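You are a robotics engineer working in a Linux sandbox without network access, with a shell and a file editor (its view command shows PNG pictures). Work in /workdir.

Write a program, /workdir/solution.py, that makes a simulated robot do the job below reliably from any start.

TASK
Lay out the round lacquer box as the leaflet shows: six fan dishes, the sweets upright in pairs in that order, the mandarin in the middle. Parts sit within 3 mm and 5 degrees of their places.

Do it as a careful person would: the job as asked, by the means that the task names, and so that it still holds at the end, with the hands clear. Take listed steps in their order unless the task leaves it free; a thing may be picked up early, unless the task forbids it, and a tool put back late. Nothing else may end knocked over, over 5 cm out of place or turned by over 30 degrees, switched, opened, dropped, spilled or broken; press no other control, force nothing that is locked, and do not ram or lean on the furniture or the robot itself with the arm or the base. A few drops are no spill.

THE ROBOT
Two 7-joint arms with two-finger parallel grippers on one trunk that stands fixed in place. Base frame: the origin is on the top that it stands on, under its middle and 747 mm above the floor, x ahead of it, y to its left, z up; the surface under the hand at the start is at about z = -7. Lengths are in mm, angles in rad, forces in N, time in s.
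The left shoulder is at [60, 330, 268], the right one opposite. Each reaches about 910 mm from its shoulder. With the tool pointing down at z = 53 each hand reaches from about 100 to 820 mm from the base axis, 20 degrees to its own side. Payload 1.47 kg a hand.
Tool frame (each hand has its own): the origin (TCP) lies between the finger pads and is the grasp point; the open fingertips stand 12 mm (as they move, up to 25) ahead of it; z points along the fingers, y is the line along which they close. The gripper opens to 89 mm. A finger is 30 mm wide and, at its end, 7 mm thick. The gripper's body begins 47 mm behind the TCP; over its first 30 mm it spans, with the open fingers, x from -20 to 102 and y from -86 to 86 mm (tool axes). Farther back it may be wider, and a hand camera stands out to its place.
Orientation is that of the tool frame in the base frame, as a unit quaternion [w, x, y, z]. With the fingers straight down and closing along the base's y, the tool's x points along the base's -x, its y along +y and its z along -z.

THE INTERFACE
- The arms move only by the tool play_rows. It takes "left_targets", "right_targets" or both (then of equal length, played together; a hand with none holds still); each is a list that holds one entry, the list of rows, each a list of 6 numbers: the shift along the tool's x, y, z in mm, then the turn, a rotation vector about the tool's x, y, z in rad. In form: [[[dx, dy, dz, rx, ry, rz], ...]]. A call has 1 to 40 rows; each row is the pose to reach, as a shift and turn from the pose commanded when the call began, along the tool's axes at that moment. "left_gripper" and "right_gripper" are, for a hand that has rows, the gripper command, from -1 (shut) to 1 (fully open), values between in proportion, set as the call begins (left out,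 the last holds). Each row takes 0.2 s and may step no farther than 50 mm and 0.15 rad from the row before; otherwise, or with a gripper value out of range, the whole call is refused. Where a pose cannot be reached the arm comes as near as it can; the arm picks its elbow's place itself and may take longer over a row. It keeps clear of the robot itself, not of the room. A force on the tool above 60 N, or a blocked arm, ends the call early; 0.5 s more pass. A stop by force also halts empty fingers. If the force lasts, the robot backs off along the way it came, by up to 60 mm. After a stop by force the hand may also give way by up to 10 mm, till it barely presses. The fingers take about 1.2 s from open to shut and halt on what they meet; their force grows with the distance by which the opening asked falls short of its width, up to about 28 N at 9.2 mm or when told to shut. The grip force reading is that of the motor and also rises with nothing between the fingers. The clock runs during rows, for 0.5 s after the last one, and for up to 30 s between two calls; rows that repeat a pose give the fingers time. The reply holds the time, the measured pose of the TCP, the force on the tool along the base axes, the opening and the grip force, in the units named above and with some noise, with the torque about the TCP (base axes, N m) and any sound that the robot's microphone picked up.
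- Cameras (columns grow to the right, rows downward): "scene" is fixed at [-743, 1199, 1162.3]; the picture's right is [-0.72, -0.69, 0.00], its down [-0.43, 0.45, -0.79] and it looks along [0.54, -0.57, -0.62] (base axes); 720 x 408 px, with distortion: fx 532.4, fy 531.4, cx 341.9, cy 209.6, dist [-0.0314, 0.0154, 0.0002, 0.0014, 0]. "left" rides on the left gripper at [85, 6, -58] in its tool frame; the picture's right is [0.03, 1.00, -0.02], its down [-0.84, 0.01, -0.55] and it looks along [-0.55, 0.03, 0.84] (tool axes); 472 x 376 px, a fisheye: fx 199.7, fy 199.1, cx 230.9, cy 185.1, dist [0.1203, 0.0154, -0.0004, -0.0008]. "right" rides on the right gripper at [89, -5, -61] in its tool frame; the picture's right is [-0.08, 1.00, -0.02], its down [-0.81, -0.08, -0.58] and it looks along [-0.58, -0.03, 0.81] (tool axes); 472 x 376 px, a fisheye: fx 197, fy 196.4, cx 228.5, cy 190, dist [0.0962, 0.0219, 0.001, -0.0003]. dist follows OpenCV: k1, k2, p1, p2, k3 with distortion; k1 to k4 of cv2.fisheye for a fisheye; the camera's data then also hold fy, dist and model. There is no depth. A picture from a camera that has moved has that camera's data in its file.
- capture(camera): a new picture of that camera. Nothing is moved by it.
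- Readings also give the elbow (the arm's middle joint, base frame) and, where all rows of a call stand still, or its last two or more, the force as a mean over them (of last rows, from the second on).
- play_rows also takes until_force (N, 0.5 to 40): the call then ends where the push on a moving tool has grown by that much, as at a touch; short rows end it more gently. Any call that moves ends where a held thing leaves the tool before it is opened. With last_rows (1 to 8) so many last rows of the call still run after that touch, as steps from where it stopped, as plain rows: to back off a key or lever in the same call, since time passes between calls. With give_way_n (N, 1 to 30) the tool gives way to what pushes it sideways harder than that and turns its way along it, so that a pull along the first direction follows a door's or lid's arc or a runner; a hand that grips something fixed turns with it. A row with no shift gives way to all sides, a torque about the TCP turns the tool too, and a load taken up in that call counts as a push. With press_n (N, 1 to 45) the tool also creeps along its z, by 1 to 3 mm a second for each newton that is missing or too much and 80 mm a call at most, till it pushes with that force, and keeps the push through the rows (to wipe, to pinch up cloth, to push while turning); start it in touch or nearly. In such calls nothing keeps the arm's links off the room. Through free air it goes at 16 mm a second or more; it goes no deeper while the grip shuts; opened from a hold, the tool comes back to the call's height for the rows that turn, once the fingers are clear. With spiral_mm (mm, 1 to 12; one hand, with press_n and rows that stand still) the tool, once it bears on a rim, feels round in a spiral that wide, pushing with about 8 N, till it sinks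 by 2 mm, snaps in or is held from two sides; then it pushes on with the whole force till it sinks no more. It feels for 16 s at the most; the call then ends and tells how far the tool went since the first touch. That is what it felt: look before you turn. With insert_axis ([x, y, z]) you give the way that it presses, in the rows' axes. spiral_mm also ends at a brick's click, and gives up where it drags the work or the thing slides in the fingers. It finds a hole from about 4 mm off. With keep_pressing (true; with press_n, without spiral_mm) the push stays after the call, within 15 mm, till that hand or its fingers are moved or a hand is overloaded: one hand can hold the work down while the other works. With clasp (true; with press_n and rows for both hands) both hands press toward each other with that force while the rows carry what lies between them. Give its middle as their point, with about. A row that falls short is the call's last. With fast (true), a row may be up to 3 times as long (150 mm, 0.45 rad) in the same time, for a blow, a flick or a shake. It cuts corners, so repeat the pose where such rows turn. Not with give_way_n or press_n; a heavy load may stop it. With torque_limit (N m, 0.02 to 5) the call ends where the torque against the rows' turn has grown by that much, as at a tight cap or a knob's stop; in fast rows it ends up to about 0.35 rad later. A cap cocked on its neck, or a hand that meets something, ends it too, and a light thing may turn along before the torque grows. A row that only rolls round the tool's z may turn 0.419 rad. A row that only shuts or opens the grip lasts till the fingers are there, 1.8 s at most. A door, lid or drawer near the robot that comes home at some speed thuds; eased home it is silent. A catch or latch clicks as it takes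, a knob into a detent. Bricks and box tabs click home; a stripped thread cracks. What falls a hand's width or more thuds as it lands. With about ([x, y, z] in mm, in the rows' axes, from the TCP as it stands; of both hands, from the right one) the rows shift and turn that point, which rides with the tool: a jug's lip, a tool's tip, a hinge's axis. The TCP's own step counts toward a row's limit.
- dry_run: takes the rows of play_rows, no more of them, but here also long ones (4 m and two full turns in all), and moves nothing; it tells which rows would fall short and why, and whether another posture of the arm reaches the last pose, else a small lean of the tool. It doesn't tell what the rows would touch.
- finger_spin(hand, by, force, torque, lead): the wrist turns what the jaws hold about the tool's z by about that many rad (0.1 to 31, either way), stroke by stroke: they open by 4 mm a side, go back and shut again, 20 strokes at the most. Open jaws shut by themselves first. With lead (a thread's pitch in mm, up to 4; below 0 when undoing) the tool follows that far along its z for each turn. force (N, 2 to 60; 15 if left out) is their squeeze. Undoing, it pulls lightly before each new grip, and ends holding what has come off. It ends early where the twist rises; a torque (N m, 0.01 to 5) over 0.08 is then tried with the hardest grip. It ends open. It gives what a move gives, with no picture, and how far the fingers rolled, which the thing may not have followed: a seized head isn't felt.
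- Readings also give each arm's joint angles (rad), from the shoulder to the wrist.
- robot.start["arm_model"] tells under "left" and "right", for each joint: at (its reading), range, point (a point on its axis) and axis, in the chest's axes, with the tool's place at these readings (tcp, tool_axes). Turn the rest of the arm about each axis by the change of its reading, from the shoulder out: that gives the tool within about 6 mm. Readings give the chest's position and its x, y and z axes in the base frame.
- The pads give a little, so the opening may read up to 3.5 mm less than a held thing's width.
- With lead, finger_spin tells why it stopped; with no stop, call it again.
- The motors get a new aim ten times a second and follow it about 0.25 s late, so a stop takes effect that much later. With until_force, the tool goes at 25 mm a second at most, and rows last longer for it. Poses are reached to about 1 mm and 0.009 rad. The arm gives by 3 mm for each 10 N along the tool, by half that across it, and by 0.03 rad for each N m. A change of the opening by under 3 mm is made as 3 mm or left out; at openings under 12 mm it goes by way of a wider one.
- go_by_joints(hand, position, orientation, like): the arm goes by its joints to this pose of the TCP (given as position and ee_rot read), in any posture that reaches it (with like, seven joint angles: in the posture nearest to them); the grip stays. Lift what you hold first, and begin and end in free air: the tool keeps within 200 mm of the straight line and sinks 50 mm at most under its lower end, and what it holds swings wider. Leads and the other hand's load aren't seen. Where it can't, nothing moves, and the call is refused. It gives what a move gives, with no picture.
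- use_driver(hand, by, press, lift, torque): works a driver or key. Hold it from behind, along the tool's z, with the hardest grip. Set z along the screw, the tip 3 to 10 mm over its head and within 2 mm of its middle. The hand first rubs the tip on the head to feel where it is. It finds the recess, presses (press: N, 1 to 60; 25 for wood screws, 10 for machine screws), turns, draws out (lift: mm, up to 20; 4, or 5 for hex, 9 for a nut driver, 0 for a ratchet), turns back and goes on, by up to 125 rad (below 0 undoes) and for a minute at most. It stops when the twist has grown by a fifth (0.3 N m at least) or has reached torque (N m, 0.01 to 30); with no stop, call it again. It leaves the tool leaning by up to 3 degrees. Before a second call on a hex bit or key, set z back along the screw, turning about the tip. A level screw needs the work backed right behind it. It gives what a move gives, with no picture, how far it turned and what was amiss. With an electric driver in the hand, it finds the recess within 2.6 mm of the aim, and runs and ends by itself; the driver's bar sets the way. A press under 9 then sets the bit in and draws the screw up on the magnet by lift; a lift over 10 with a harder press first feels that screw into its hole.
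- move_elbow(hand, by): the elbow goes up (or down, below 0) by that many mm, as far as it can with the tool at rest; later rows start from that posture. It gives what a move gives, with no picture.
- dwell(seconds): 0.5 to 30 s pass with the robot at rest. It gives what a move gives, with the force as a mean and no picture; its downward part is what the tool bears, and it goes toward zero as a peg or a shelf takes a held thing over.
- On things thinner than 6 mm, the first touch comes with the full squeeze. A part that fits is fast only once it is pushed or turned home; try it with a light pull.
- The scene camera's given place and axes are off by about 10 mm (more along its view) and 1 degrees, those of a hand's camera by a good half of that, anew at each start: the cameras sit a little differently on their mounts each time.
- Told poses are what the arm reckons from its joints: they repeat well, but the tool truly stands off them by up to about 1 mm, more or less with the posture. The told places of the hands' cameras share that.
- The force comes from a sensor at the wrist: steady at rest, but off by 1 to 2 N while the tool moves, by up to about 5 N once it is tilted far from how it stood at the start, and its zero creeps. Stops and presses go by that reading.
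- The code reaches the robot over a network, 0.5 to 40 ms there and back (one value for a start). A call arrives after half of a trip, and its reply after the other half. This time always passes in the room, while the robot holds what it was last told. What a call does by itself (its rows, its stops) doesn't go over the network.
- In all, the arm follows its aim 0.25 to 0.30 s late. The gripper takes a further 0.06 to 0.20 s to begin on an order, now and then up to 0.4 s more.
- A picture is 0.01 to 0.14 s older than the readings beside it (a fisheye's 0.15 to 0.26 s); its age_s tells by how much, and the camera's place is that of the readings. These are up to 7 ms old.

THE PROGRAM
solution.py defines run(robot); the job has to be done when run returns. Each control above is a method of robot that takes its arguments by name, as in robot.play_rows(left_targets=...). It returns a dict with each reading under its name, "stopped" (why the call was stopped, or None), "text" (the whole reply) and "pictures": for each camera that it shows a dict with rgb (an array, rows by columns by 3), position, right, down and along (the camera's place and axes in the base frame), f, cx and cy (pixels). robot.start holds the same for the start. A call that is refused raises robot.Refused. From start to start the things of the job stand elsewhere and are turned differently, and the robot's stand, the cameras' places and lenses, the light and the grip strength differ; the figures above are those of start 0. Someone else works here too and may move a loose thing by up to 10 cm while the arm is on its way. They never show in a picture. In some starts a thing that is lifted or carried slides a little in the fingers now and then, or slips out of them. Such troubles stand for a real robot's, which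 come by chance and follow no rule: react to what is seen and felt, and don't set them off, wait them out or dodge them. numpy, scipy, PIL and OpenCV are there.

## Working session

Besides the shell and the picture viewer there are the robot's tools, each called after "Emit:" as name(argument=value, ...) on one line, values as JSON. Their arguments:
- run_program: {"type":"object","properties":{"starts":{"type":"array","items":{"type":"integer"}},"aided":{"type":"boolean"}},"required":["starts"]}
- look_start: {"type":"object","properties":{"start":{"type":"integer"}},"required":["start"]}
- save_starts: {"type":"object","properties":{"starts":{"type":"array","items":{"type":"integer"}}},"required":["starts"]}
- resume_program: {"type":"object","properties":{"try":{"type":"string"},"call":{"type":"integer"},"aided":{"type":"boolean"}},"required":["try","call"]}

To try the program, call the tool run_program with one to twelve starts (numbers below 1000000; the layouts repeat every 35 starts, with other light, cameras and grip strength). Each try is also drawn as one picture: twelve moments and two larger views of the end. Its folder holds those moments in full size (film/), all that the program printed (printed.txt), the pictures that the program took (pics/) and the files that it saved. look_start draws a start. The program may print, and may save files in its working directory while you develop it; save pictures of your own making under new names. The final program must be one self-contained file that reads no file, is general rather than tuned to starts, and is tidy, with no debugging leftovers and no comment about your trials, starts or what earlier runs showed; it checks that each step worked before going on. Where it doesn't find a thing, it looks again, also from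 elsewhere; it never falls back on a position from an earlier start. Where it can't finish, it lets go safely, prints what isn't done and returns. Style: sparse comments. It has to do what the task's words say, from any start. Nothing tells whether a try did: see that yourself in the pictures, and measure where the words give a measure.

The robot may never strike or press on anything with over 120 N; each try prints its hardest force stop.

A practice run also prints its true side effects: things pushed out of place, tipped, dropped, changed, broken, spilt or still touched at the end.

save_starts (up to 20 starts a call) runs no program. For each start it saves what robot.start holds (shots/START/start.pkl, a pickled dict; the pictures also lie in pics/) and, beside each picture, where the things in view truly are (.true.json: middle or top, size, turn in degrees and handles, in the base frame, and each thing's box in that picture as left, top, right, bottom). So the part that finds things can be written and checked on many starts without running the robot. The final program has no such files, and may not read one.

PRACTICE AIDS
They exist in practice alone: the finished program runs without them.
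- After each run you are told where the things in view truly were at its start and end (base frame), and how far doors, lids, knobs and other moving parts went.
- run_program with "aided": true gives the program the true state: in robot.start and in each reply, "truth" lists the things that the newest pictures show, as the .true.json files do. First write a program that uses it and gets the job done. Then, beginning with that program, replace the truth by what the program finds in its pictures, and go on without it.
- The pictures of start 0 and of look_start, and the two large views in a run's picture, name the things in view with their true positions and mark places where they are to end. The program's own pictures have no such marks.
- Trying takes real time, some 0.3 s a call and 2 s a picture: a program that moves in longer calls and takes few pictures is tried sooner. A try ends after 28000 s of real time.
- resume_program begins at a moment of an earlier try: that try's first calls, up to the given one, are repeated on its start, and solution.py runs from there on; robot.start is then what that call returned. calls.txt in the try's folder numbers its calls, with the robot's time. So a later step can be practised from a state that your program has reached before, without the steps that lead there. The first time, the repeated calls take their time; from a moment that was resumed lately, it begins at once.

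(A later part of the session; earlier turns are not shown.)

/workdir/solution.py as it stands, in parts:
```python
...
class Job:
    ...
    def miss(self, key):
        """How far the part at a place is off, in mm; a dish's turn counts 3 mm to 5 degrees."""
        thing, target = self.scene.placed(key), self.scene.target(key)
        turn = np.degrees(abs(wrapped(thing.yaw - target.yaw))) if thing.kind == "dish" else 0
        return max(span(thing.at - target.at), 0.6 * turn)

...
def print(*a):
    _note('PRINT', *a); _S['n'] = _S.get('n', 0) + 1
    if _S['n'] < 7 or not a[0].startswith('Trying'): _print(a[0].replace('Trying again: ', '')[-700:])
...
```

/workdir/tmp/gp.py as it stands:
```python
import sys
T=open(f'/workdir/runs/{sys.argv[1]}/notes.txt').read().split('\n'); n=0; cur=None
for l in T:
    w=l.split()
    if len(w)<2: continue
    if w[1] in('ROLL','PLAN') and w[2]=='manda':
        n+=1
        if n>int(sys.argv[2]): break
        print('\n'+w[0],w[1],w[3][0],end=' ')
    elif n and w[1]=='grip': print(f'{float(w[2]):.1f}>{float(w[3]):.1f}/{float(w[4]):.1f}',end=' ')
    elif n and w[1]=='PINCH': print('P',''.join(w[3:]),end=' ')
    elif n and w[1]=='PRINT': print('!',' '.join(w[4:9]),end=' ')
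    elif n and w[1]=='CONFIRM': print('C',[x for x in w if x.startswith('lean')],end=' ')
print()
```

```bash
cd /workdir && sed -n 858,868p runs/052_start200/calls.txt | cut -c1-220; W=170 ./nt 052_start216 940 952;  sed -n 942,952p runs/052_start216/calls.txt | cut -c1-220; sed -n 45,125p src/g_plan.py
```

```text
858 1379.6 s dry_run
859 1382.6 s play_rows
860 1383.6 s play_rows
861 1383.6 s capture
862 1385.8 s play_rows
863 1390.6 s play_rows
864 1391.7 s play_rows
865 1392.7 s play_rows
866 1393.7 s play_rows
867 1394.6 s play_rows
868 1395.6 s play_rows
940/p135 box True 0.91 E[0.3 0.3 -1.4] -0.0deg
940/p135 track dish True 1.00 E[0.7 -0.4 -0.9] 0.5deg
940/p135 track dish True 0.76 E[-0.3 -0. -0.9] 0.2deg
940/p135 track taro True 1.00 1.47 0.76 
940/p135 track almon True 0.76 3.07 0.31 
940/p135 track taro True 0.93 0.70 0.73 
940/p135 MISS taro (5, -1) True [0.2 -0.4] 
941/p135 PLAN manda right 0.43 [322.4 -473.7 38.9 0.9 0.] () [308.3 -41.7 45.1 0.7 0.] [0. 0. -38.9] 64.05
945/p136 track manda True 1.00 0.69 1.63 
947/p136 lower 0.54 [-0.8 0.1 1.] None
951/p136 grip 48.45 48.80 0.00
942 1460.9 s dry_run
943 1464.4 s play_rows
944 1465.8 s play_rows
945 1465.8 s capture
946 1467.6 s play_rows
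947 1472.3 s play_rows
948 1473.7 s play_rows
949 1474.6 s play_rows
950 1475.3 s play_rows
951 1476.3 s play_rows
952 1477.2 s play_rows
def tilt_cost(tilt):
    return 2 * tilt + 10 * excess(tilt - 0.6)


def round_grasps(thing, to_box):
    """Sweets are held near one end of the pads, which keeps the fingers off the side wall of their dish.

    On the way to a free spot they may also be held by the pads' corners, which then stay above the rim of the tray.
    """
    shape, scale = thing.shape, thing.scale
    width = shape.width * scale
    tight, loose = width - SQUEEZE, width + (8 if shape is MANDARIN else 1.3)
    for tilt in TILTS:
        for along in (0,) if shape is MANDARIN and tilt < 0.3 else (-9,) if tilt else (-8, 8):
            edge, rib = np.array([[along, 0, 0], [-RIB_HALF, 0, -RIB_START]] + tip_ahead(tight) * UP) @ tool_axes(0, tilt).T
            height = shape.grip_height * scale
            if shape is not MANDARIN:
                height = min(height, (DISH_HEIGHT - DISH_FLOOR) * scale - rib[2] + edge[2])
            yield Grasp(tilt, edge - height * UP, 0.0, width, tight, loose, tilt_cost(tilt))
        if tilt and shape is not MANDARIN and not to_box:
            corner = tool_axes(0, tilt) @ [-PLATE_HALF, 0, tip_ahead(tight)]
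            offset = corner - [1.2 / np.tan(2 * tilt), 0, (TRAY_HEIGHT - TRAY_FLOOR) * scale + 0.3]
            yield Grasp(tilt, offset, 0.0, width, tight, loose, tilt_cost(tilt) + 1)


def push_grasps(ball):
    """A ball against one pad, which stays above the rim of the dish."""
    width = BALL_AT_RIM * ball.scale
    for tilt, opening, side in product(TILTS, (width + 8, 70 * ball.scale, FULLY_OPEN), (-1, 1)):
        for along in (-11.5,) if tilt else (-8, 0, 8):
            points = [[along, side * (opening - width) / 2, 0], [-PLATE_HALF, 0, 0]] + tip_ahead(opening) * UP
            middle, low = points @ tool_axes(0, tilt).T
            offset = np.r_[middle[:2], low[2] - 0.5 - (DISH_HEIGHT - DISH_FLOOR) * ball.scale]
            yield Grasp(tilt, offset, -side * np.pi / 2, opening, opening, opening, tilt_cost(tilt) + abs(along) / 30)


def drag_grasps(cookie, opening=13.0):
    """A cookie under the fingertips, which press on it lightly."""
    for tilt, turn in product(TILTS, np.radians(np.arange(0, 360, 30))):
        touch = tool_axes(0, tilt) @ [-PLATE_HALF if tilt else 0, 0, tip_ahead(opening)]
        yield Grasp(tilt, touch - (COOKIE.height * cookie.scale - 1.7) * UP, turn, opening, opening, opening, tilt_cost(tilt))


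def tip_grasps(sweet, along, depth, tilts, width=None):
    """A fallen sweet at the very tips, which reach to `depth` below its middle; it stays there as the hand leans."""
    width = width or np.sqrt((sweet.shape.width * sweet.scale) ** 2 - 4 * min(depth, 0) ** 2)
    tight = width - SQUEEZE - (0.4 if depth > 0 else 0.7)
    return [Grasp(tilt, tool_axes(0, tilt) @ [along, 0, tip_ahead(tight) - depth] + sweet.at - sweet.middle, 0.0,
                  width, tight, width + 8, excess(-depth) / 3) for tilt in tilts]


def fallen_holds(sweet):
    """Yaws with their grasps: about its middle, or else by what stands above the rim of a dish."""
    yaws = bearing(sweet.up) + np.radians(np.arange(0, 360, 15))
    slant, is_ball = np.abs(unit(yaws + np.pi / 2) @ sweet.up), sweet.shape is BALL
    if sweet.shape is MANDARIN:
        yield yaws[slant < 0.4], tip_grasps(sweet, 0, 6, ROLLING_TILTS)
        return
    for along, depth in product((-8, 4), (2, -3)):
        yield yaws[slant < (0.72 if is_ball else 0.4)], tip_grasps(sweet, along, depth, ROLLING_TILTS)
    depth = np.clip(sweet.middle[2] - (BOX_FLOOR + DISH_HEIGHT) * sweet.scale - 0.8, -8, 2)
    for along in (-11, 11):
        if is_ball:
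            yield yaws[slant < 0.72], tip_grasps(sweet, along, depth, [0.0])
        elif slant.max() > 0.9:
            yield yaws[slant > 0.99 * slant.max()], tip_grasps(sweet, along / 2, depth - 1, [0.0], COOKIE.height * sweet.scale + 1)


def dish_grasps(dish, to_box):
    """Across the dish, or else by one wall; on the way to the box, only by what will stand above it."""
    scale, deep = dish.scale, 9.0 if to_box else 13.0
    holds = [([-1.1, 0, DISH_HEIGHT], 0.0, 60.7, deep, 0.0)]
    holds += [(RIM_POINTS[k], bearing(RIM_NORMALS[k]), 5.0, depth, 3.5 if to_box else 2.0)
              for k, depth in ((7, deep), (15, deep), (23, deep), (54, 12.0), (73, 12.0))]
    for (point, closing, width, depth, cost), tilt in product(holds, TILTS if to_box else TILTS + BACK_TILTS):
        slope, way = max(np.tan(abs(tilt)), 1e-6), np.copysign(1, tilt)
        to_middle = (scale * depth * slope - min(30 * np.cos(tilt), scale * depth / slope)) / 2
        on_rim = tool_axes(0, tilt) @ [-way * PLATE_HALF, 0, tip_ahead(scale * width - 2)] + [way * to_middle, 0, scale * depth]
        point = dish.tip(dish.at + scale * turned(point, dish.yaw)) - dish.at
        for turn in (np.pi / 2 - closing, -np.pi / 2 - closing):
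            yield Grasp(tilt, on_rim - turned(point, turn - dish.yaw), turn, scale * width, scale * width - 10,
```

```bash
cd /workdir && cat > tmp/g_exp.py <<'E'
import numpy as np
STEPS = @STEPS@
def run(robot):
    z = [[[0]*6]*2]
    w0 = robot.start["right_width"]
    width = w0 - 14.0
    width = 51.7 if w0 > 65 else 50.05
    print("open", w0, "width", width)
    for s in STEPS:
        r = robot.play_rows(right_targets=z, right_gripper=2*(width+s)/88.7-1)
        out = [(r["right_width"], r["right_finger_force"])]
        for _ in range(5):
            r = robot.play_rows(right_targets=z)
            out.append((r["right_width"], r["right_finger_force"]))
        print(s, round(width+s,1), out)
E
sed 's/@STEPS@/[0.2,-3.0]/' tmp/g_exp.py > solution.py
```

```text
(no output)
```

Emit:
resume_program(try="052_start216", call=947)

```text
start 216: the program ran to its end; ended at 1485 s after 12 calls; force stops 0; side effects: sweet mandarin broken; picture: runs/053_start216/film.png
truly, at the start (base frame, mm): round lacquer box middle [308.0, -42.0, 6.0], turned -87.0 degrees; fan dish middle [136.0, 105.0, 7.0], turned 104.0 degrees; fan dish middle [232.0, 269.0, 7.0], turned 46.0 degrees; fan dish middle [286.0, 162.0, 7.0], turned -22.0 degrees; fan dish middle [370.0, 315.0, 7.0], turned -84.0 degrees; fan dish middle [424.0, 170.0, 7.0], turned 172.0 degrees; fan dish middle [593.0, 309.0, 7.0], turned 134.0 degrees; sesame ball middle [293.0, -355.0, 13.0], turned -130.0 degrees; sesame ball middle [254.0, -367.0, 13.0], turned -161.0 degrees; green tea ball middle [221.0, -240.0, 13.0], turned -95.0 degrees; green tea ball middle [352.0, -278.0, 13.0], turned -148.0 degrees; cocoa cookie middle [354.0, -339.0, 8.0], turned -25.0 degrees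; cocoa cookie middle [417.0, -333.0, 8.0], turned 20.0 degrees; rose coconut ball middle [416.0, -253.0, 13.0], turned -81.0 degrees; rose coconut ball middle [297.0, -231.0, 13.0], turned -154.0 degrees; almond cookie middle [245.0, -327.0, 8.0], turned -118.0 degrees
truly, at the end (base frame, mm): round lacquer box middle [308.0, -42.0, 6.0], turned -87.0 degrees; fan dish middle [245.0, -82.0, 15.0], turned 122.0 degrees; fan dish middle [374.0, -76.0, 15.0], turned -117.0 degrees; fan dish middle [304.0, 33.0, 15.0], turned 3.0 degrees; fan dish middle [371.0, -2.0, 15.0], turned -57.0 degrees; fan dish middle [312.0, -117.0, 15.0], turned -177.0 degrees; fan dish middle [242.0, -7.0, 15.0], turned 62.0 degrees; sesame ball middle [294.0, -122.0, 21.0], turned -105.0 degrees; sesame ball middle [330.0, -120.0, 21.0], turned -93.0 degrees; green tea ball middle [386.0, -62.0, 21.0], turned -127.0 degrees; green tea ball middle [369.0, -93.0, 21.0], turned -179.0 degrees; cocoa cookie middle [383.0, -15.0, 16.0], turned 34.0 degrees; cocoa cookie middle [364.0, 15.0, 16.0], turned -36.0 degrees; rose coconut ball middle [322.0, 37.0, 21.0], turned -60.0 degrees; rose coconut ball middle [286.0, 36.0, 21.0], turned -66.0 degrees; almond cookie middle [248.0, 9.0, 16.0], turned 0.0 degrees
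open 64.0 width 50.05
0.2 50.2 [(50.0, 0.3), (50.0, 0.2), (50.0, 0.0), (50.0, 0.6), (50.0, 0.2), (50.0, 0.2)]
-3.0 47.0 [(47.2, 0.1), (47.2, 0.0), (47.2, 0.1), (47.2, 0.1), (47.2, 0.2), (47.2, 0.1)]
```

```bash
cd /workdir && ls runs | grep -E "start(216|200)$"; for r in $(ls runs | grep -E "start(216|200)$"); do echo -n $r; python tmp/gp.py $r 4 2>/dev/null | cut -c1-160; grep -h "PLAN manda" runs/$r/notes.txt 2>/dev/null | head -3 | cut -c1-130; done
cat > tmp/g_exp.py <<'E'
import numpy as np
STEPS = @STEPS@
def run(robot):
    z = [[[0]*6]*2]
    w0 = robot.start["right_width"]
    width = 51.7 if w0 > 65 else 50.05
    print("open", w0, "width", width)
    robot.capture(camera="right")
    for s in STEPS:
        r = robot.play_rows(right_targets=z, right_gripper=2*(width+s)/88.7-1)
        out = [(r["right_width"], r["right_finger_force"])]
        for _ in range(4):
            r = robot.play_rows(right_targets=z)
            out.append((r["right_width"], r["right_finger_force"]))
        print(s, round(width+s,1), ' '.join(f"{a}/{b}" for a,b in out), r["right_force"])
    robot.capture(camera="right")
E
sed 's/@STEPS@/[5.5,2,5,1.5,4.5,1,4,0.5,3.5,0,3,-0.5]/' tmp/g_exp.py > solution.py
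```

```text
046_start200
049_start216
050_start200
050_start216
051_start200
051_start216
052_start200
052_start216
053_start216
046_start200
952/p130 PLAN r 47.8>48.0/0.5 60.8>60.8/0.0 
975/p133 PLAN r 47.8>48.4/0.9 60.8>61.2/0.1 
952/p130 PLAN manda right 0.38 [ 228.3 -500.7   39.5    2.4    0. ] () [339.1 -68.2  46.8   0.3   0. ] [  0.    0.  -39.6] 65.83
975/p133 PLAN manda right 0.27 [341.2 -67.2  46.9   0.8   0. ] () [338.7 -68.1  46.9   0.8   0. ] [  0.    0.  -39.6] 65.83
049_start216
127/p40 ROLL r 45.4>45.5/0.1 ! the mandarin is not squarely 57.8>57.5/0.1 C ['lean0'] 
174/p48 PLAN r 45.8>47.2/3.6 58.8>58.8/0.1 
199/p51 ROLL l 45.4>45.5/0.9 58.8>59.2/0.2 C ['lean0'] 
240/p59 ROLL l 45.4>46.0/0.1 ! the mandarin is not squarely 57.8>58.0/0.0 C ['lean0'] 
174/p48 PLAN manda right 0.43 [ 407.2 -524.2   39.2    5.6    0. ] () [307.5 -42.1  46.4   5.4   0. ] [  0.    0.  -39.2] 63.79
050_start200
99/p28 ROLL r 49.8>49.9/1.1 49.3>49.5/0.7 48.9>48.8/0.1 48.4>48.8/0.0 48.0>48.4/1.0 P [1.0,1.3,0.7,1.3,0.4,0.6] 60.8>61.2/0.0 C ['lean64'] C ['lean0'] 
206/p43 ROLL r 49.8>49.9/0.0 49.3>49.9/0.0 48.9>48.8/0.1 48.4>48.8/0.0 48.0>48.0/0.1 P [0.1,1.5,0.5,0.5,0.8,1.1] 60.8>61.2/0.0 C ['lean0'] 
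286/p51 PLAN r 50.1>50.7/1.5 49.7>50.3/1.7 P [1.7,2.4,1.9,2.1,1.7,2.4] 60.8>61.2/0.1 
327/p54 ROLL l 49.8>49.9/0.1 49.3>49.5/1.3 48.9>48.0/0.6 48.4>48.8/0.0 48.0>48.4/0.3 P [0.3,0.8,0.3,0.5,1.3,0.8] 60.8>61.2/0.1 C ['lean64'] 
286/p51 PLAN manda right 0.39 [ 211.2 -572.5   39.2    5.5    0. ] () [338.1 -68.7  46.9   5.5   0. ] [  0.    0.  -39.2] 65.75
050_start216
127/p40 ROLL r 48.0>48.5/1.7 47.5>48.0/1.4 47.1>47.5/2.5 P [2.5,2.1,2.3,1.6,1.6,1.7] 59.0>59.5/0.0 C ['lean64'] 
196/p48 ROLL r 48.0>48.0/0.1 47.5>48.0/0.7 47.1>47.5/0.8 46.6>46.8/0.3 46.2>46.5/1.1 P [1.1,1.6,1.6,1.5,1.6,1.2] 59.0>59.2/0.0 C ['lean0'] 
274/p56 PLAN r 48.4>48.8/0.1 47.9>48.0/1.0 47.5>46.8/2.2 P [2.2,2.0,2.4,2.5,2.5,2.7] 59.0>58.8/0.1 
322/p59 ROLL l 48.0>48.0/0.1 47.5>48.5/0.1 47.1>47.5/0.7 46.6>47.2/1.1 P [1.1,1.3,1.3,1.6,0.9,1.3] 59.0>59.5/0.0 C ['lean142'] 
274/p56 PLAN manda right 0.36 [ 318.8 -488.2   38.9    5.7    0. ] () [307.8 -42.4  46.3   5.4   0. ] [  0.    0.  -38.9] 63.96
905/p115 PLAN manda right 0.24 [125.9 -80.6  38.9   0.8   0. ] () [307.3 -42.2  46.7   0.7   0. ] [  0.    0.  -38.9] 63.96
1001/p126 PLAN manda right 0.24 [125.8 -80.7  38.9   0.8   0. ] () [307.6 -42.6  46.6   1.8   0. ] [  0.    0.  -38.9] 63.96
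051_start200
100/p28 ROLL r 49.7>49.9/1.2 P [1.2,1.0,1.6,1.0,1.5,1.4] 60.7>60.8/0.1 C ['lean70'] 
149/p36 ROLL r 49.7>48.8/0.1 49.2>49.5/0.0 48.8>48.8/0.6 P [0.6,0.4,0.8,0.6,0.3,0.2] 60.7>60.8/0.1 C ['lean142'] C ['lean52'] C ['lean154'] C ['lean142'] C ['le
342/p80 PLAN r ! the mandarin is not where C ['lean39'] C ['lean52'] 
423/p108 PLAN r ! the mandarin is not where C ['lean39'] C ['lean77'] C ['lean26'] C ['lean65'] 
342/p80 PLAN manda right 0.47 [413.8 -26.5  50.9   0.9   0. ] None [428.   76.   39.2   0.7   0. ] [  0.    0.  -39.2] 65.66
423/p108 PLAN manda right 0.47 [414.7 -26.5  50.9   3.4   0. ] None [428.   76.   39.2   3.4   0. ] [  0.    0.  -39.2] 65.66
533/p146 PLAN manda right 0.47 [413.3 -26.4  50.9   2.2   0. ] None [428.   76.   39.2   2.3   0. ] [  0.    0.  -39.2] 65.66
051_start216
127/p40 ROLL r 48.2>48.5/0.3 47.8>48.5/0.3 47.3>47.5/0.7 P [0.7,0.6,1.3,0.4,0.4,0.4] 59.2>59.5/0.1 C ['lean70'] 
191/p48 ROLL r 48.2>48.5/0.0 47.8>47.5/0.1 47.3>47.5/0.1 46.9>46.8/0.5 46.4>46.8/0.4 P [0.4,0.1,0.2,0.6,0.2,0.3] 59.2>59.5/0.0 C ['lean103'] 
276/p56 ROLL l 48.2>48.0/0.0 47.8>48.0/0.0 47.3>48.0/0.1 46.9>47.2/0.9 46.4>46.8/0.9 P [0.9,1.0,1.0,0.9,0.9,0.8] 59.2>59.5/0.1 C ['lean52'] C ['lean103'] C ['le
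474/p100 PLAN l 48.6>48.8/0.6 48.2>48.8/1.0 47.7>48.0/0.3 47.3>47.5/0.5 46.8>46.8/1.0 P [1.0,0.3,1.1,0.8,0.8,0.4] 59.2>59.5/0.0 ! the mandarin has not arrived C
474/p100 PLAN manda left 0.47 [437.4  73.6  38.9   2.6   0. ] () [307.6 -42.6  45.3   2.6   0. ] [  0.    0.  -38.9] 64.24
565/p111 PLAN manda left 0.36 [438.   73.8  38.9   0.7   0. ] () [307.4 -42.5  46.5   1.    0. ] [  0.    0.  -38.9] 64.24
749/p158 PLAN manda left 0.47 [437.3  73.8  38.9   5.3   0. ] () [307.3 -42.5  46.    5.7   0. ] [  0.    0.  -38.9] 64.24
052_start200
857/p112 PLAN r 50.1>50.3/1.3 49.6>49.1/2.1 P [2.1,2.2,2.3,2.4,2.0,2.1] 60.7>60.8/0.0 
895/p115 PLAN r 50.1>50.3/1.0 49.6>50.7/0.9 49.2>49.5/0.2 48.7>48.8/0.0 48.3>48.8/0.1 P [0.1,0.0,0.1,0.0,0.1,0.1] ! the mandarin is not squarely 59.7>59.7/0.1 C
978/p123 PLAN r 50.1>49.9/0.0 49.6>49.9/0.0 49.2>49.5/1.0 48.7>49.1/0.6 48.3>48.4/0.0 P [0.0,0.1,0.1,0.1,0.0,0.0] ! the mandarin is not squarely 59.7>59.7/0.0 C
1064/p131 PLAN r 50.1>50.3/0.0 49.6>49.5/0.0 49.2>49.5/0.1 48.7>48.4/0.1 48.3>48.4/0.1 P [0.1,0.1,0.1,0.1,0.1,0.1] ! the mandarin is not squarely 59.7>59.7/0.1 
857/p112 PLAN manda right 0.38 [ 227.2 -501.7   39.2    2.4    0. ] () [338.2 -68.5  46.6   0.3   0. ] [  0.    0.  -39.2] 65.69
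895/p115 PLAN manda right 0.27 [341.  -68.6  47.5   0.8   0. ] () [338.3 -68.7  47.5   0.8   0. ] [  0.    0.  -39.2] 65.69
978/p123 PLAN manda right 0.27 [341.9 -68.3  47.    5.5   0. ] () [338.2 -68.4  48.1   5.5   0. ] [  0.    0.  -39.2] 65.69
052_start216
941/p135 PLAN r 48.5>48.8/0.0 48.0>48.0/0.0 47.5>48.0/0.1 47.1>47.2/0.6 46.6>47.2/0.0 P [0.0,0.1,0.0,0.0,0.1,0.1] ! the mandarin is not squarely 58.0>58.0/0.2 C
1096/p169 PLAN r 48.5>49.2/0.6 48.0>48.5/0.0 47.5>47.5/0.6 47.1>47.5/0.7 46.6>47.2/0.4 P [0.4,0.9,0.1,1.2,0.1,0.2] 59.0>58.8/0.1 ! the mandarin has not arrived 
1262/p206 PLAN r 48.5>48.8/0.1 48.0>47.5/0.1 47.5>47.5/0.1 47.1>46.8/0.0 46.6>46.8/0.0 P [0.0,0.1,0.0,0.0,0.1,0.0] ! the mandarin is not squarely 58.0>57.5/0.0 
1347/p214 PLAN r 48.5>48.8/0.6 48.0>48.5/0.9 47.5>48.0/1.3 P [1.3,1.1,1.4,1.1,1.5,0.8] 59.0>59.5/0.1 
941/p135 PLAN manda right 0.43 [ 322.4 -473.7   38.9    0.9    0. ] () [308.3 -41.7  45.1   0.7   0. ] [  0.    0.  -38.9] 64.05
1096/p169 PLAN manda right 0.40 [ 322.7 -474.3   38.9    3.1    0. ] () [307.6 -42.5  45.9   0.7   0. ] [  0.    0.  -38.9] 64.05
1262/p206 PLAN manda right 0.40 [ 320.7 -474.1   38.9    3.5    0. ] () [307.8 -42.3  46.    3.3   0. ] [  0.    0.  -38.9] 64.05
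053_start216
```

Emit:
resume_program(try="052_start216", call=947)

```text
start 216: the program ran to its end; ended at 1529 s after 62 calls; force stops 0; side effects: sweet mandarin is still touched; picture: runs/054_start216/film.png
truly, at the start (base frame, mm): round lacquer box middle [308.0, -42.0, 6.0], turned -87.0 degrees; fan dish middle [136.0, 105.0, 7.0], turned 104.0 degrees; fan dish middle [232.0, 269.0, 7.0], turned 46.0 degrees; fan dish middle [286.0, 162.0, 7.0], turned -22.0 degrees; fan dish middle [370.0, 315.0, 7.0], turned -84.0 degrees; fan dish middle [424.0, 170.0, 7.0], turned 172.0 degrees; fan dish middle [593.0, 309.0, 7.0], turned 134.0 degrees; sesame ball middle [293.0, -355.0, 13.0], turned -130.0 degrees; sesame ball middle [254.0, -367.0, 13.0], turned -161.0 degrees; green tea ball middle [221.0, -240.0, 13.0], turned -95.0 degrees; green tea ball middle [352.0, -278.0, 13.0], turned -148.0 degrees; cocoa cookie middle [354.0, -339.0, 8.0], turned -25.0 degrees; cocoa cookie middle [417.0, -333.0, 8.0], turned 20.0 degrees; rose coconut ball middle [416.0, -253.0, 13.0], turned -81.0 degrees; rose coconut ball middle [297.0, -231.0, 13.0], turned -154.0 degrees; almond cookie middle [245.0, -327.0, 8.0], turned -118.0 degrees
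truly, at the end (base frame, mm): round lacquer box middle [308.0, -42.0, 6.0], turned -87.0 degrees; fan dish middle [374.0, -76.0, 15.0], turned -117.0 degrees; fan dish middle [304.0, 33.0, 15.0], turned 3.0 degrees; fan dish middle [371.0, -2.0, 15.0], turned -57.0 degrees; fan dish middle [312.0, -117.0, 15.0], turned -177.0 degrees; fan dish middle [242.0, -7.0, 15.0], turned 62.0 degrees; sesame ball middle [294.0, -122.0, 21.0], turned -105.0 degrees; sesame ball middle [330.0, -120.0, 21.0], turned -93.0 degrees; green tea ball middle [386.0, -62.0, 21.0], turned -127.0 degrees; green tea ball middle [369.0, -93.0, 21.0], turned -179.0 degrees; cocoa cookie middle [383.0, -15.0, 16.0], turned 34.0 degrees; cocoa cookie middle [364.0, 15.0, 16.0], turned -36.0 degrees; rose coconut ball middle [322.0, 37.0, 21.0], turned -60.0 degrees; rose coconut ball middle [286.0, 36.0, 21.0], turned -66.0 degrees; almond cookie middle [248.0, 9.0, 16.0], turned 0.0 degrees; mandarin middle [323.0, -473.0, 16.0], turned -150.0 degrees
open 64.0 width 50.05
5.5 55.5 56.0/0.0 56.0/0.0 56.0/0.1 56.0/0.1 56.0/0.0 [-0.7, 0.2, 0.9]
2 52.0 52.0/0.0 52.0/0.0 52.0/0.0 52.0/0.0 52.0/0.0 [-0.7, -0.1, 1.0]
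5 55.0 54.8/0.1 54.8/0.1 54.8/0.1 54.8/0.1 54.8/0.0 [-0.9, 0.0, 0.9]
1.5 51.5 52.0/0.1 52.0/0.1 52.0/0.1 52.0/0.0 52.0/0.1 [-0.6, 0.1, 0.7]
4.5 54.5 54.8/0.1 54.8/0.1 54.8/0.0 54.8/0.0 54.8/0.0 [-0.7, 0.0, 0.7]
1 51.0 50.8/0.1 50.8/0.0 50.8/0.0 50.8/0.1 50.8/0.0 [-0.7, 0.2, 0.7]
4 54.0 54.0/0.1 54.0/0.0 54.0/0.0 54.0/0.1 54.0/0.0 [-0.6, 0.1, 0.9]
0.5 50.5 50.8/0.1 50.8/0.0 50.8/0.1 50.8/0.0 50.8/0.0 [-0.6, -0.1, 0.9]
3.5 53.5 54.0/0.0 54.0/0.0 54.0/0.0 54.0/0.1 54.0/0.0 [-0.4, 0.1, 0.9]
0 50.0 50.0/0.1 50.0/0.7 50.0/0.9 50.0/0.6 50.0/0.1 [-0.5, 0.1, 0.8]
3 53.0 53.2/0.0 53.2/0.1 53.2/0.1 53.2/0.0 53.2/0.2 [-0.5, -0.2, 0.9]
-0.5 49.5 50.0/0.3 50.0/0.7 50.0/0.2 50.0/0.1 50.0/0.1 [-0.7, 0.0, 1.0]
```

```bash
cd /workdir && cat > tmp/g_exp.py <<'E'
import numpy as np
STEPS = @STEPS@
def run(robot):
    z = [[[0]*6]*2]
    w0 = robot.start["right_width"]
    width = 51.7 if w0 > 65 else 50.05
    def to(s, n=4):
        r = robot.play_rows(right_targets=z, right_gripper=min(1,2*(width+s)/88.7-1))
        out = [(r["right_width"], r["right_finger_force"])]
        for _ in range(n):
            r = robot.play_rows(right_targets=z)
            out.append((r["right_width"], r["right_finger_force"]))
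        return out
    for s in STEPS:
        print(s, round(width+s,1), ' '.join(f"{a}/{b}" for a,b in to(s, 4 if s<0.5 else 0)))
    f0 = robot.dwell(seconds=2)["right_force"]
    r = robot.play_rows(right_targets=[[[0,0,-d,0,0,0] for d in (4,15,35,55,66,70,70)]])
    print(r["stopped"], f0, robot.dwell(seconds=2)["right_force"], r["right_width"], r["right_finger_force"])
E
sed 's/@STEPS@/[-4.0]/' tmp/g_exp.py > solution.py
```

```text
(no output)
```

Emit:
resume_program(try="052_start216", call=947)

```text
start 216: the program ran to its end; ended at 1485 s after 8 calls; force stops 0; side effects: sweet mandarin is still touched; picture: runs/055_start216/film.png
truly, at the start (base frame, mm): round lacquer box middle [308.0, -42.0, 6.0], turned -87.0 degrees; fan dish middle [136.0, 105.0, 7.0], turned 104.0 degrees; fan dish middle [232.0, 269.0, 7.0], turned 46.0 degrees; fan dish middle [286.0, 162.0, 7.0], turned -22.0 degrees; fan dish middle [370.0, 315.0, 7.0], turned -84.0 degrees; fan dish middle [424.0, 170.0, 7.0], turned 172.0 degrees; fan dish middle [593.0, 309.0, 7.0], turned 134.0 degrees; sesame ball middle [293.0, -355.0, 13.0], turned -130.0 degrees; sesame ball middle [254.0, -367.0, 13.0], turned -161.0 degrees; green tea ball middle [221.0, -240.0, 13.0], turned -95.0 degrees; green tea ball middle [352.0, -278.0, 13.0], turned -148.0 degrees; cocoa cookie middle [354.0, -339.0, 8.0], turned -25.0 degrees; cocoa cookie middle [417.0, -333.0, 8.0], turned 20.0 degrees; rose coconut ball middle [416.0, -253.0, 13.0], turned -81.0 degrees; rose coconut ball middle [297.0, -231.0, 13.0], turned -154.0 degrees; almond cookie middle [245.0, -327.0, 8.0], turned -118.0 degrees
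truly, at the end (base frame, mm): round lacquer box middle [308.0, -42.0, 6.0], turned -87.0 degrees; fan dish middle [245.0, -82.0, 15.0], turned 122.0 degrees; fan dish middle [374.0, -76.0, 15.0], turned -117.0 degrees; fan dish middle [304.0, 33.0, 15.0], turned 3.0 degrees; fan dish middle [371.0, -2.0, 15.0], turned -57.0 degrees; fan dish middle [312.0, -117.0, 15.0], turned -177.0 degrees; fan dish middle [242.0, -7.0, 15.0], turned 62.0 degrees; sesame ball middle [294.0, -122.0, 21.0], turned -105.0 degrees; sesame ball middle [330.0, -120.0, 21.0], turned -93.0 degrees; green tea ball middle [386.0, -62.0, 21.0], turned -127.0 degrees; green tea ball middle [369.0, -93.0, 21.0], turned -179.0 degrees; cocoa cookie middle [383.0, -15.0, 16.0], turned 34.0 degrees; cocoa cookie middle [364.0, 15.0, 16.0], turned -36.0 degrees; rose coconut ball middle [322.0, 37.0, 21.0], turned -60.0 degrees; rose coconut ball middle [286.0, 36.0, 21.0], turned -66.0 degrees; almond cookie middle [248.0, 9.0, 16.0], turned 0.0 degrees
-4.0 46.0 47.2/3.8 47.2/4.4 47.2/4.2 47.2/4.7 47.2/4.3
None [-0.6, 0.0, 1.3] [-0.7, 0.0, 0.5] 47.2 4.6
```

```bash
cd /workdir && sed 's/@STEPS@/[-3.0]/' tmp/g_exp.py > solution.py
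```

```text
(no output)
```

Emit:
resume_program(try="052_start216", call=947)

```text
start 216: the program ran to its end; ended at 1484 s after 8 calls; force stops 0; side effects: sweet mandarin is still touched; picture: runs/056_start216/film.png
truly, at the start (base frame, mm): round lacquer box middle [308.0, -42.0, 6.0], turned -87.0 degrees; fan dish middle [136.0, 105.0, 7.0], turned 104.0 degrees; fan dish middle [232.0, 269.0, 7.0], turned 46.0 degrees; fan dish middle [286.0, 162.0, 7.0], turned -22.0 degrees; fan dish middle [370.0, 315.0, 7.0], turned -84.0 degrees; fan dish middle [424.0, 170.0, 7.0], turned 172.0 degrees; fan dish middle [593.0, 309.0, 7.0], turned 134.0 degrees; sesame ball middle [293.0, -355.0, 13.0], turned -130.0 degrees; sesame ball middle [254.0, -367.0, 13.0], turned -161.0 degrees; green tea ball middle [221.0, -240.0, 13.0], turned -95.0 degrees; green tea ball middle [352.0, -278.0, 13.0], turned -148.0 degrees; cocoa cookie middle [354.0, -339.0, 8.0], turned -25.0 degrees; cocoa cookie middle [417.0, -333.0, 8.0], turned 20.0 degrees; rose coconut ball middle [416.0, -253.0, 13.0], turned -81.0 degrees; rose coconut ball middle [297.0, -231.0, 13.0], turned -154.0 degrees; almond cookie middle [245.0, -327.0, 8.0], turned -118.0 degrees
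truly, at the end (base frame, mm): round lacquer box middle [308.0, -42.0, 6.0], turned -87.0 degrees; fan dish middle [245.0, -82.0, 15.0], turned 122.0 degrees; fan dish middle [374.0, -76.0, 15.0], turned -117.0 degrees; fan dish middle [304.0, 33.0, 15.0], turned 3.0 degrees; fan dish middle [371.0, -2.0, 15.0], turned -57.0 degrees; fan dish middle [312.0, -117.0, 15.0], turned -177.0 degrees; fan dish middle [242.0, -7.0, 15.0], turned 62.0 degrees; sesame ball middle [294.0, -122.0, 21.0], turned -105.0 degrees; sesame ball middle [330.0, -120.0, 21.0], turned -93.0 degrees; green tea ball middle [386.0, -62.0, 21.0], turned -127.0 degrees; green tea ball middle [369.0, -93.0, 21.0], turned -179.0 degrees; cocoa cookie middle [383.0, -15.0, 16.0], turned 34.0 degrees; cocoa cookie middle [364.0, 15.0, 16.0], turned -36.0 degrees; rose coconut ball middle [322.0, 37.0, 21.0], turned -60.0 degrees; rose coconut ball middle [286.0, 36.0, 21.0], turned -66.0 degrees; almond cookie middle [248.0, 9.0, 16.0], turned 0.0 degrees
-3.0 47.0 48.0/1.7 48.0/2.3 48.0/2.1 48.0/2.7 48.0/2.3
None [-0.7, 0.0, 1.2] [-0.6, -0.1, 0.2] 48.0 2.6
```

```bash
cd /workdir && sed 's/@STEPS@/[4.0,-3.0]/' tmp/g_exp.py > solution.py
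```

```text
(no output)
```

Emit:
resume_program(try="052_start216", call=947)

```text
start 216: the program ran to its end; ended at 1486 s after 9 calls; force stops 0; side effects: sweet mandarin is still touched; picture: runs/057_start216/film.png
truly, at the start (base frame, mm): round lacquer box middle [308.0, -42.0, 6.0], turned -87.0 degrees; fan dish middle [136.0, 105.0, 7.0], turned 104.0 degrees; fan dish middle [232.0, 269.0, 7.0], turned 46.0 degrees; fan dish middle [286.0, 162.0, 7.0], turned -22.0 degrees; fan dish middle [370.0, 315.0, 7.0], turned -84.0 degrees; fan dish middle [424.0, 170.0, 7.0], turned 172.0 degrees; fan dish middle [593.0, 309.0, 7.0], turned 134.0 degrees; sesame ball middle [293.0, -355.0, 13.0], turned -130.0 degrees; sesame ball middle [254.0, -367.0, 13.0], turned -161.0 degrees; green tea ball middle [221.0, -240.0, 13.0], turned -95.0 degrees; green tea ball middle [352.0, -278.0, 13.0], turned -148.0 degrees; cocoa cookie middle [354.0, -339.0, 8.0], turned -25.0 degrees; cocoa cookie middle [417.0, -333.0, 8.0], turned 20.0 degrees; rose coconut ball middle [416.0, -253.0, 13.0], turned -81.0 degrees; rose coconut ball middle [297.0, -231.0, 13.0], turned -154.0 degrees; almond cookie middle [245.0, -327.0, 8.0], turned -118.0 degrees
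truly, at the end (base frame, mm): round lacquer box middle [308.0, -42.0, 6.0], turned -87.0 degrees; fan dish middle [245.0, -82.0, 15.0], turned 122.0 degrees; fan dish middle [374.0, -76.0, 15.0], turned -117.0 degrees; fan dish middle [304.0, 33.0, 15.0], turned 3.0 degrees; fan dish middle [371.0, -2.0, 15.0], turned -57.0 degrees; fan dish middle [312.0, -117.0, 15.0], turned -177.0 degrees; fan dish middle [242.0, -7.0, 15.0], turned 62.0 degrees; sesame ball middle [294.0, -122.0, 21.0], turned -105.0 degrees; sesame ball middle [330.0, -120.0, 21.0], turned -93.0 degrees; green tea ball middle [386.0, -62.0, 21.0], turned -127.0 degrees; green tea ball middle [369.0, -93.0, 21.0], turned -179.0 degrees; cocoa cookie middle [383.0, -15.0, 16.0], turned 34.0 degrees; cocoa cookie middle [364.0, 15.0, 16.0], turned -36.0 degrees; rose coconut ball middle [322.0, 37.0, 21.0], turned -60.0 degrees; rose coconut ball middle [286.0, 36.0, 21.0], turned -66.0 degrees; almond cookie middle [248.0, 9.0, 16.0], turned 0.0 degrees
4.0 54.0 54.0/0.1
-3.0 47.0 48.0/2.2 48.0/2.1 48.0/2.7 48.0/2.3 48.0/2.3
None [-0.5, 0.0, 1.5] [-0.6, 0.0, 0.3] 48.0 2.1
```

```bash
cd /workdir && sed 's/@STEPS@/[1.0,-3.0]/' tmp/g_exp.py > solution.py
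```

```text
(no output)
```

Emit:
resume_program(try="052_start216", call=947)

```text
start 216: the program ran to its end; ended at 1485 s after 9 calls; force stops 0; side effects: sweet mandarin is still touched; picture: runs/058_start216/film.png
truly, at the start (base frame, mm): round lacquer box middle [308.0, -42.0, 6.0], turned -87.0 degrees; fan dish middle [136.0, 105.0, 7.0], turned 104.0 degrees; fan dish middle [232.0, 269.0, 7.0], turned 46.0 degrees; fan dish middle [286.0, 162.0, 7.0], turned -22.0 degrees; fan dish middle [370.0, 315.0, 7.0], turned -84.0 degrees; fan dish middle [424.0, 170.0, 7.0], turned 172.0 degrees; fan dish middle [593.0, 309.0, 7.0], turned 134.0 degrees; sesame ball middle [293.0, -355.0, 13.0], turned -130.0 degrees; sesame ball middle [254.0, -367.0, 13.0], turned -161.0 degrees; green tea ball middle [221.0, -240.0, 13.0], turned -95.0 degrees; green tea ball middle [352.0, -278.0, 13.0], turned -148.0 degrees; cocoa cookie middle [354.0, -339.0, 8.0], turned -25.0 degrees; cocoa cookie middle [417.0, -333.0, 8.0], turned 20.0 degrees; rose coconut ball middle [416.0, -253.0, 13.0], turned -81.0 degrees; rose coconut ball middle [297.0, -231.0, 13.0], turned -154.0 degrees; almond cookie middle [245.0, -327.0, 8.0], turned -118.0 degrees
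truly, at the end (base frame, mm): round lacquer box middle [308.0, -42.0, 6.0], turned -87.0 degrees; fan dish middle [245.0, -82.0, 15.0], turned 122.0 degrees; fan dish middle [374.0, -76.0, 15.0], turned -117.0 degrees; fan dish middle [304.0, 33.0, 15.0], turned 3.0 degrees; fan dish middle [371.0, -2.0, 15.0], turned -57.0 degrees; fan dish middle [312.0, -117.0, 15.0], turned -177.0 degrees; fan dish middle [242.0, -7.0, 15.0], turned 62.0 degrees; sesame ball middle [294.0, -122.0, 21.0], turned -105.0 degrees; sesame ball middle [330.0, -120.0, 21.0], turned -93.0 degrees; green tea ball middle [386.0, -62.0, 21.0], turned -127.0 degrees; green tea ball middle [369.0, -93.0, 21.0], turned -179.0 degrees; cocoa cookie middle [383.0, -15.0, 16.0], turned 34.0 degrees; cocoa cookie middle [364.0, 15.0, 16.0], turned -36.0 degrees; rose coconut ball middle [322.0, 37.0, 21.0], turned -60.0 degrees; rose coconut ball middle [286.0, 36.0, 21.0], turned -66.0 degrees; almond cookie middle [248.0, 9.0, 16.0], turned 0.0 degrees
1.0 51.0 50.8/0.1
-3.0 47.0 48.0/2.3 48.0/2.1 48.0/2.7 48.0/2.3 48.0/2.3
None [-0.8, 0.0, 1.5] [-0.5, 0.2, 0.4] 48.0 2.1
```

```bash
cd /workdir && cat > tmp/gq.py <<'E'
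import glob,numpy as np
rows=[]
for f in sorted(glob.glob('/workdir/runs/*/notes.txt')):
    run=f.split('/')[-2]
    if not 28<=int(run[:3])<=48: continue
    on=False; g=[]
    for l in open(f):
        w=l.split()
        if len(w)<3: continue
        if w[1] in('PLAN','ROLL'): on = w[2]=='manda' and w[1]=='PLAN'
        elif on and w[1]=='grip':
            g.append([float(w[2]),float(w[3])-float(w[2]),float(w[4]),'']); on=False; fresh=True
        elif g and w[1]=='PRINT' and not on: g[-1][3]='!'
    if g: rows.append((g[0][1],run,g))
rows.sort()
print(len(rows), np.percentile([r[0] for r in rows],[0,5,10,25,50,75,100]).round(1))
for r,run,g in rows[:22]: print(run,' '.join(f'{a:.1f}+{b:.1f}/{c}{d}' for a,b,c,d in g))
print('regrasps',np.bincount([len(g) for _,_,g in rows]))
E
python tmp/gq.py
```

```text
91 [0.  1.3 1.5 1.8 2.4 2.8 3.7]
043_start137 68.0+0.0/0.0
044_start158 68.7+0.1/0.1 45.7+2.3/7.7
046_start200 47.8+0.2/0.5 47.8+0.6/0.9
032_start29 47.3+0.8/3.7
034_start21 47.9+1.3/4.4
037_start14 49.0+1.4/2.7
039_start66 50.2+1.4/4.7
039_start55 49.0+1.4/4.2
034_start26 46.8+1.5/5.2 46.8+2.1/6.2
048_start221 51.7+1.5/3.4
040_start81 51.3+1.5/5.3! 51.3+1.8/4.9 51.3+2.3/5.7
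044_start143 49.8+1.6/3.8 49.8+1.6/3.7
039_start49 49.3+1.6/3.0 49.3+1.8/3.7
044_start140 52.4+1.6/2.8
039_start56 47.7+1.6/5.9
034_start17 48.4+1.6/5.6
046_start171 50.0+1.6/3.4
034_start14 48.7+1.7/3.8
042_start82 49.6+1.7/3.3
046_start1003 48.7+1.7/3.6! 48.7+2.0/4.5! 48.7+2.0/5.6
042_start92 49.9+1.8/4.5
043_start138 50.6+1.8/4.4
regrasps [ 0 52 29  5  2  1  1  0  0  1]
```

```bash
cd /workdir && sed 's/@STEPS@/[-3.3]/' tmp/g_exp.py > solution.py; cat > tmp/gm.py <<'E'
import glob,re,numpy as np
rows=[]
for f in sorted(glob.glob('/workdir/runs/*/notes.txt')):
    run=f.split('/')[-2]
    if not 39<=int(run[:3])<=52 or 49<=int(run[:3])<=51: continue
    plans=[];miss=[]
    for l in open(f):
        w=l.split()
        if len(w)<3: continue
        if w[1]=='PLAN' and w[2]=='manda':
            a=[np.array(x.split(),float) for x in re.findall(r'\[([^\]]*)\]',l)]
            plans.append((w[3],a[0],a[1])); miss.append(None)
        elif w[1]=='MISS' and w[2]=='manda' and miss and miss[-1] is None:
            miss[-1]=np.array(re.findall(r'\[([^\]]*)\]',l)[0].split(),float)
        elif w[1]=='PRINT' and miss and miss[-1] is None: miss[-1]=0
    for k,((h,pick,put),m) in enumerate(zip(plans,miss)):
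        if isinstance(m,np.ndarray): rows.append((run,k,h,pick,put,m))
for k0 in (0,1):
    E=[]
    for run,k,h,pick,put,m in rows:
        if (k>0)!=k0: continue
        base=np.array([60,330 if h=='left' else -330]); yaw=np.arctan2(*(put[:2]-base)[::-1])+put[3]
        c,s=np.cos(yaw),np.sin(yaw); E.append([c*m[0]+s*m[1],-s*m[0]+c*m[1],put[4],h=='left',*m])
    E=np.array(E); print(k0,len(E),E.mean(0).round(2),E.std(0).round(2),np.percentile(np.hypot(E[:,0],E[:,1]),[25,50,75,90,100]).round(1))
E
python tmp/gm.py; grep -n "MISS" dev/rec.py
```

```text
0 75 [ 0.51 -0.12  0.14  0.03  1.05  0.34] [0.91 1.04 0.24 0.16 0.81 0.56] [0.9 1.4 1.7 2.1 2.8]
1 68 [0.48 0.15 0.05 0.16 1.64 0.02] [1.47 1.6  0.1  0.37 1.2  0.93] [1.4 1.8 2.2 3.5 5.4]
60:_wrap(Job, 'measure', lambda r, s, t, *a: t.place is not None and _note(' MISS', t.kind[:5], t.place, bool(r), _rel(s, t), _err(t, s.hand)))
```

Emit:
resume_program(try="052_start200", call=863)

```text
start 200: the program ran to its end; ended at 1403 s after 8 calls; force stops 0; side effects: sweet mandarin is still touched; picture: runs/059_start200/film.png
truly, at the start (base frame, mm): round lacquer box middle [338.0, -68.0, 6.0], turned -88.0 degrees; fan dish middle [169.0, 154.0, 7.0], turned -17.0 degrees; fan dish middle [192.0, 318.0, 7.0], turned -86.0 degrees; fan dish middle [363.0, 200.0, 7.0], turned -100.0 degrees; fan dish middle [351.0, 313.0, 7.0], turned 87.0 degrees; fan dish middle [483.0, 200.0, 7.0], turned -78.0 degrees; fan dish middle [523.0, 359.0, 7.0], turned 16.0 degrees; sesame ball middle [174.0, -305.0, 14.0], turned 113.0 degrees; sesame ball middle [376.0, -388.0, 14.0], turned -11.0 degrees; green tea ball middle [246.0, -351.0, 14.0], turned -92.0 degrees; green tea ball middle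 [285.0, -248.0, 14.0], turned 48.0 degrees; cocoa cookie middle [300.0, -379.0, 9.0], turned 14.0 degrees; cocoa cookie middle [358.0, -439.0, 9.0], turned 137.0 degrees; rose coconut ball middle [396.0, -338.0, 14.0], turned 121.0 degrees; rose coconut ball middle [348.0, -277.0, 14.0], turned -177.0 degrees; almond cookie middle [196.0, -269.0, 9.0], turned -36.0 degrees
truly, at the end (base frame, mm): round lacquer box middle [338.0, -68.0, 6.0], turned -88.0 degrees; fan dish middle [407.0, -104.0, 15.0], turned -118.0 degrees; fan dish middle [273.0, -110.0, 15.0], turned 122.0 degrees; fan dish middle [403.0, -27.0, 15.0], turned -57.0 degrees; fan dish middle [271.0, -31.0, 15.0], turned 62.0 degrees; fan dish middle [342.0, -146.0, 15.0], turned -178.0 degrees; fan dish middle [336.0, 9.0, 15.0], turned 1.0 degrees; sesame ball middle [323.0, -150.0, 22.0], turned 155.0 degrees; sesame ball middle [360.0, -149.0, 22.0], turned 26.0 degrees; green tea ball middle [402.0, -122.0, 22.0], turned -174.0 degrees; green tea ball middle [418.0, -90.0, 22.0], turned 10.0 degrees; cocoa cookie middle [417.0, -40.0, 17.0], turned 78.0 degrees; cocoa cookie middle [396.0, -10.0, 17.0], turned -28.0 degrees; rose coconut ball middle [317.0, 12.0, 22.0], turned 67.0 degrees; rose coconut ball middle [354.0, 12.0, 22.0], turned 143.0 degrees; almond cookie middle [276.0, -13.0, 17.0], turned 47.0 degrees
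-3.3 48.4 48.8/2.8 48.8/2.9 48.8/2.6 48.8/3.2 48.8/2.7
None [-0.3, -0.5, 1.2] [-0.3, -0.4, -0.2] 48.8 2.0
```

```bash
cd /workdir && grep -n "def _rel" -A4 dev/rec.py; grep -n "def place" -A14 src/a_shapes.py; grep -n "def target" -A14 src/f_scene.py; for r in runs/04[3-8]_* runs/052_*; do echo -n "$(basename $r | cut -c1-3,10-) "; grep -hE "MISS manda|PLAN manda" $r/notes.txt 2>/dev/null | sed -E 's/.*PLAN manda (.).*/|\1/; s/.*MISS manda \(\) (.)[a-z]* //' | tr -d '\n' | cut -c1-150; echo; done | grep '|.*|' | head -40
```

```text
59:def _rel(s, t, at=None): g = s.scene.target(t.place); return turned((t.at if at is None else at) - g.at, -g.yaw)[:2]
60-_wrap(Job, 'measure', lambda r, s, t, *a: t.place is not None and _note(' MISS', t.kind[:5], t.place, bool(r), _rel(s, t), _err(t, s.hand)))
61-_wrap(globals(), 'contrast', lambda r, *a, **k: _S.update(con=float(r)))
62-_D = dict(hand=[], track=[], box=[], detect=[], views=[], guess=[], confirm=[])
63-def _d(t): return None if t is None else dict(vars(t), cls=type(t).__name__, at=t.at.copy())
225:    def place(self, key):
226-        """The part that belongs at a place: (cell,) is a dish, (cell, side) a sweet, () the mandarin."""
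227-        if not key:
228-            return Thing("mandarin", self.at + self.scale * BOX_FLOOR * UP, self.scale, 0.0, key)
229-        yaw = self.yaw + key[0] * SIXTH
230-        if len(key) == 1:
231-            at = DISH_MIDDLE * unit(yaw) + BOX_FLOOR * UP
232-            return Thing("dish", self.at + self.scale * at, self.scale, yaw, key)
233-        yaw += key[1] * PAIR_ANGLE
234-        at = PAIR_RADIUS * unit(yaw) + (BOX_FLOOR + DISH_FLOOR) * UP
235-        return Thing(SWEETS[key[0]], self.at + self.scale * at, self.scale, yaw, key)
236-
237-    def distance(self, points):
238-        local = (points - self.at) / self.scale
239-        walls = np.minimum(np.abs(span(local) - RING_BEAD), np.abs(span(local) - RIM_BEAD + 1)) - 3.3
60:    def target(self, key):
61-        """A part in its place. A sweet's place lies halfway between what the box and its dish say."""
62-        target = self.box.place(key)
63-        dish = self.placed(key[:1]) if len(key) == 2 else None
64-        if dish:
65-            cell = self.box.place(key[:1])
66-            by_dish = dish.at + turned(target.at - cell.at, dish.yaw - cell.yaw)
67-            target.at[:2] = (target.at + by_dish)[:2] / 2
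68-        return target
69-
70-    def move_box(self, box):
71-        for thing in self.things:
72-            if self.in_box(thing.at):
73-                thing.at = box.at + turned(thing.at - self.box.at, box.yaw - self.box.yaw)
74-                thing.yaw += box.yaw - self.box.yaw
043105 |l[ 1.5 -0.6] |l[ 1.6 -0.6] [ 0.6 -0.2] [ 1.2 -0.1] 
043121 |r[1.6 0.2] |r[1.6 0.2] [0.7 0.7] [1.4 0.6] 
043135 |r|r[0.8 0.2] [0.8 0.1] [ 0.8 -0.2] 
044135 |r|r[0.9 0.3] [0.9 0.4] [-0.2  0.3] [0.5 0.1] 
044143 |r[0.6 1. ] [0.5 1.3] [0.6 1.7] |r[0.1 1.4] [ 0.7 -0.1] [0.6 0. ] 
044148 |r[0.8 1.5] |r[0.9 1.5] [1.4 0.3] [0.8 0.3] [0.4 0.4] 
044153 |r[1.7 0.6] |r[1.8 0.6] [1.5 0.5] [1.5 0.6] |r[1.5 0.6] [2.  1.5] |r[2.1 1.5] [1.6 1.1] [1.6 1. ] |r[1.6 1. ] [1.9 0.3] [1.9 0.3] |r[0.3 0.7] [0.2 0.6
044158 |r[0.8 1.3] [1.  1.3] |r[1.1 1.2] [0.1 0.9] [0.3 0.9] 
0461003 |r|r|r[ 0.8 -0.1] [ 0.7 -0.2] 
0461006 |r[ 2.  -0.1] |r[ 2.1 -0.1] [-0.1  0.1] [-0.4  0.2] 
046184 |r|r[1.8 0.3] |r[1.8 0.3] [1.5 0.4] [1.  0.6] 
046198 |r[ 2.  -0.1] |r[ 2.1 -0.1] [ 1.3 -0.2] [ 1.3 -0.2] [ 1.2 -0.3] 
046200 |r[2.4 0.9] |r[2.5 0.9] [1.4 0.7] [0.8 0.9] 
046201 |r[1.4 0.8] |r[1.5 0.8] [0.5 0.1] [0.2 0.2] 
048213 |r[2.2 0.2] |r[2.2 0.2] [ 1.8 -0.1] [ 1.9 -0.1] |r[ 1.9 -0.1] [0.1 1.2] [0.2 1.2] 
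048214 |r[ 2.5 -0.6] |l[ 1.9 -0.6] [0.5 0. ] [1.2 0.1] 
048215 |r[ 1.7 -0.1] |r[ 1.7 -0. ] [-0.  -0.4] [-0.4 -0.2] 
048225 |r[ 1.9 -0.2] |r[ 1.9 -0.2] [1.3 0.1] [1.3 0. ] [ 1.3 -0.1] 
048229 |r[1.6 0.1] [ 1.8 -0.2] |l[ 0.5 -1.3] [ 0.2 -0.2] [ 0.5 -0.1] [ 1.6 -0.2] 
048234 |r[1.6 0.5] |r[1.7 0.5] [1.6 0.9] [1.7 0.9] |r[1.6 0.9] [0.4 0.6] [0.5 0.5] 
048244 |r|r|r|r[-0.2  0.2] |r|r|r[-0.  -0.2] |r|r|r|r[-0.  0.] |r[-0.1  0.2] |r[ 0.1 -0. ] |r|r[ 0.1 -0.1] |r[-0.  -0.2] 
052200 |r[2.8 0.1] |r[2.8 0.1] |r[4.5 0.5] |r[3.6 0.8] |r[4.7 0.7] |r[5.4 0.2] [ 2.  -2.4] |r[ 2.2 -2.4] |l[ 2.7 -2. ] [ 1.7 -1.9] |l[ 0.6 -2. ] [ 2.  -1.8] 
052210 |r[ 2.3 -0.2] |l[ 1.6 -0.1] [-0.1 -0.5] [-0.1 -0.4] 
052211 |r|r|r[0.  0.3] [0.  0.3] 
052216 |r|r[ 0.1 -0.1] |r|r[ 0.2 -0. ] [0.3 0.1] 
052218 |r|r[ 0.3 -0.2] [-0.1  0.1] 
052219 |r[ 1.6 -0.7] |r[ 1.6 -0.7] [-0.8 -0.2] [-1.1 -0.1] 
```

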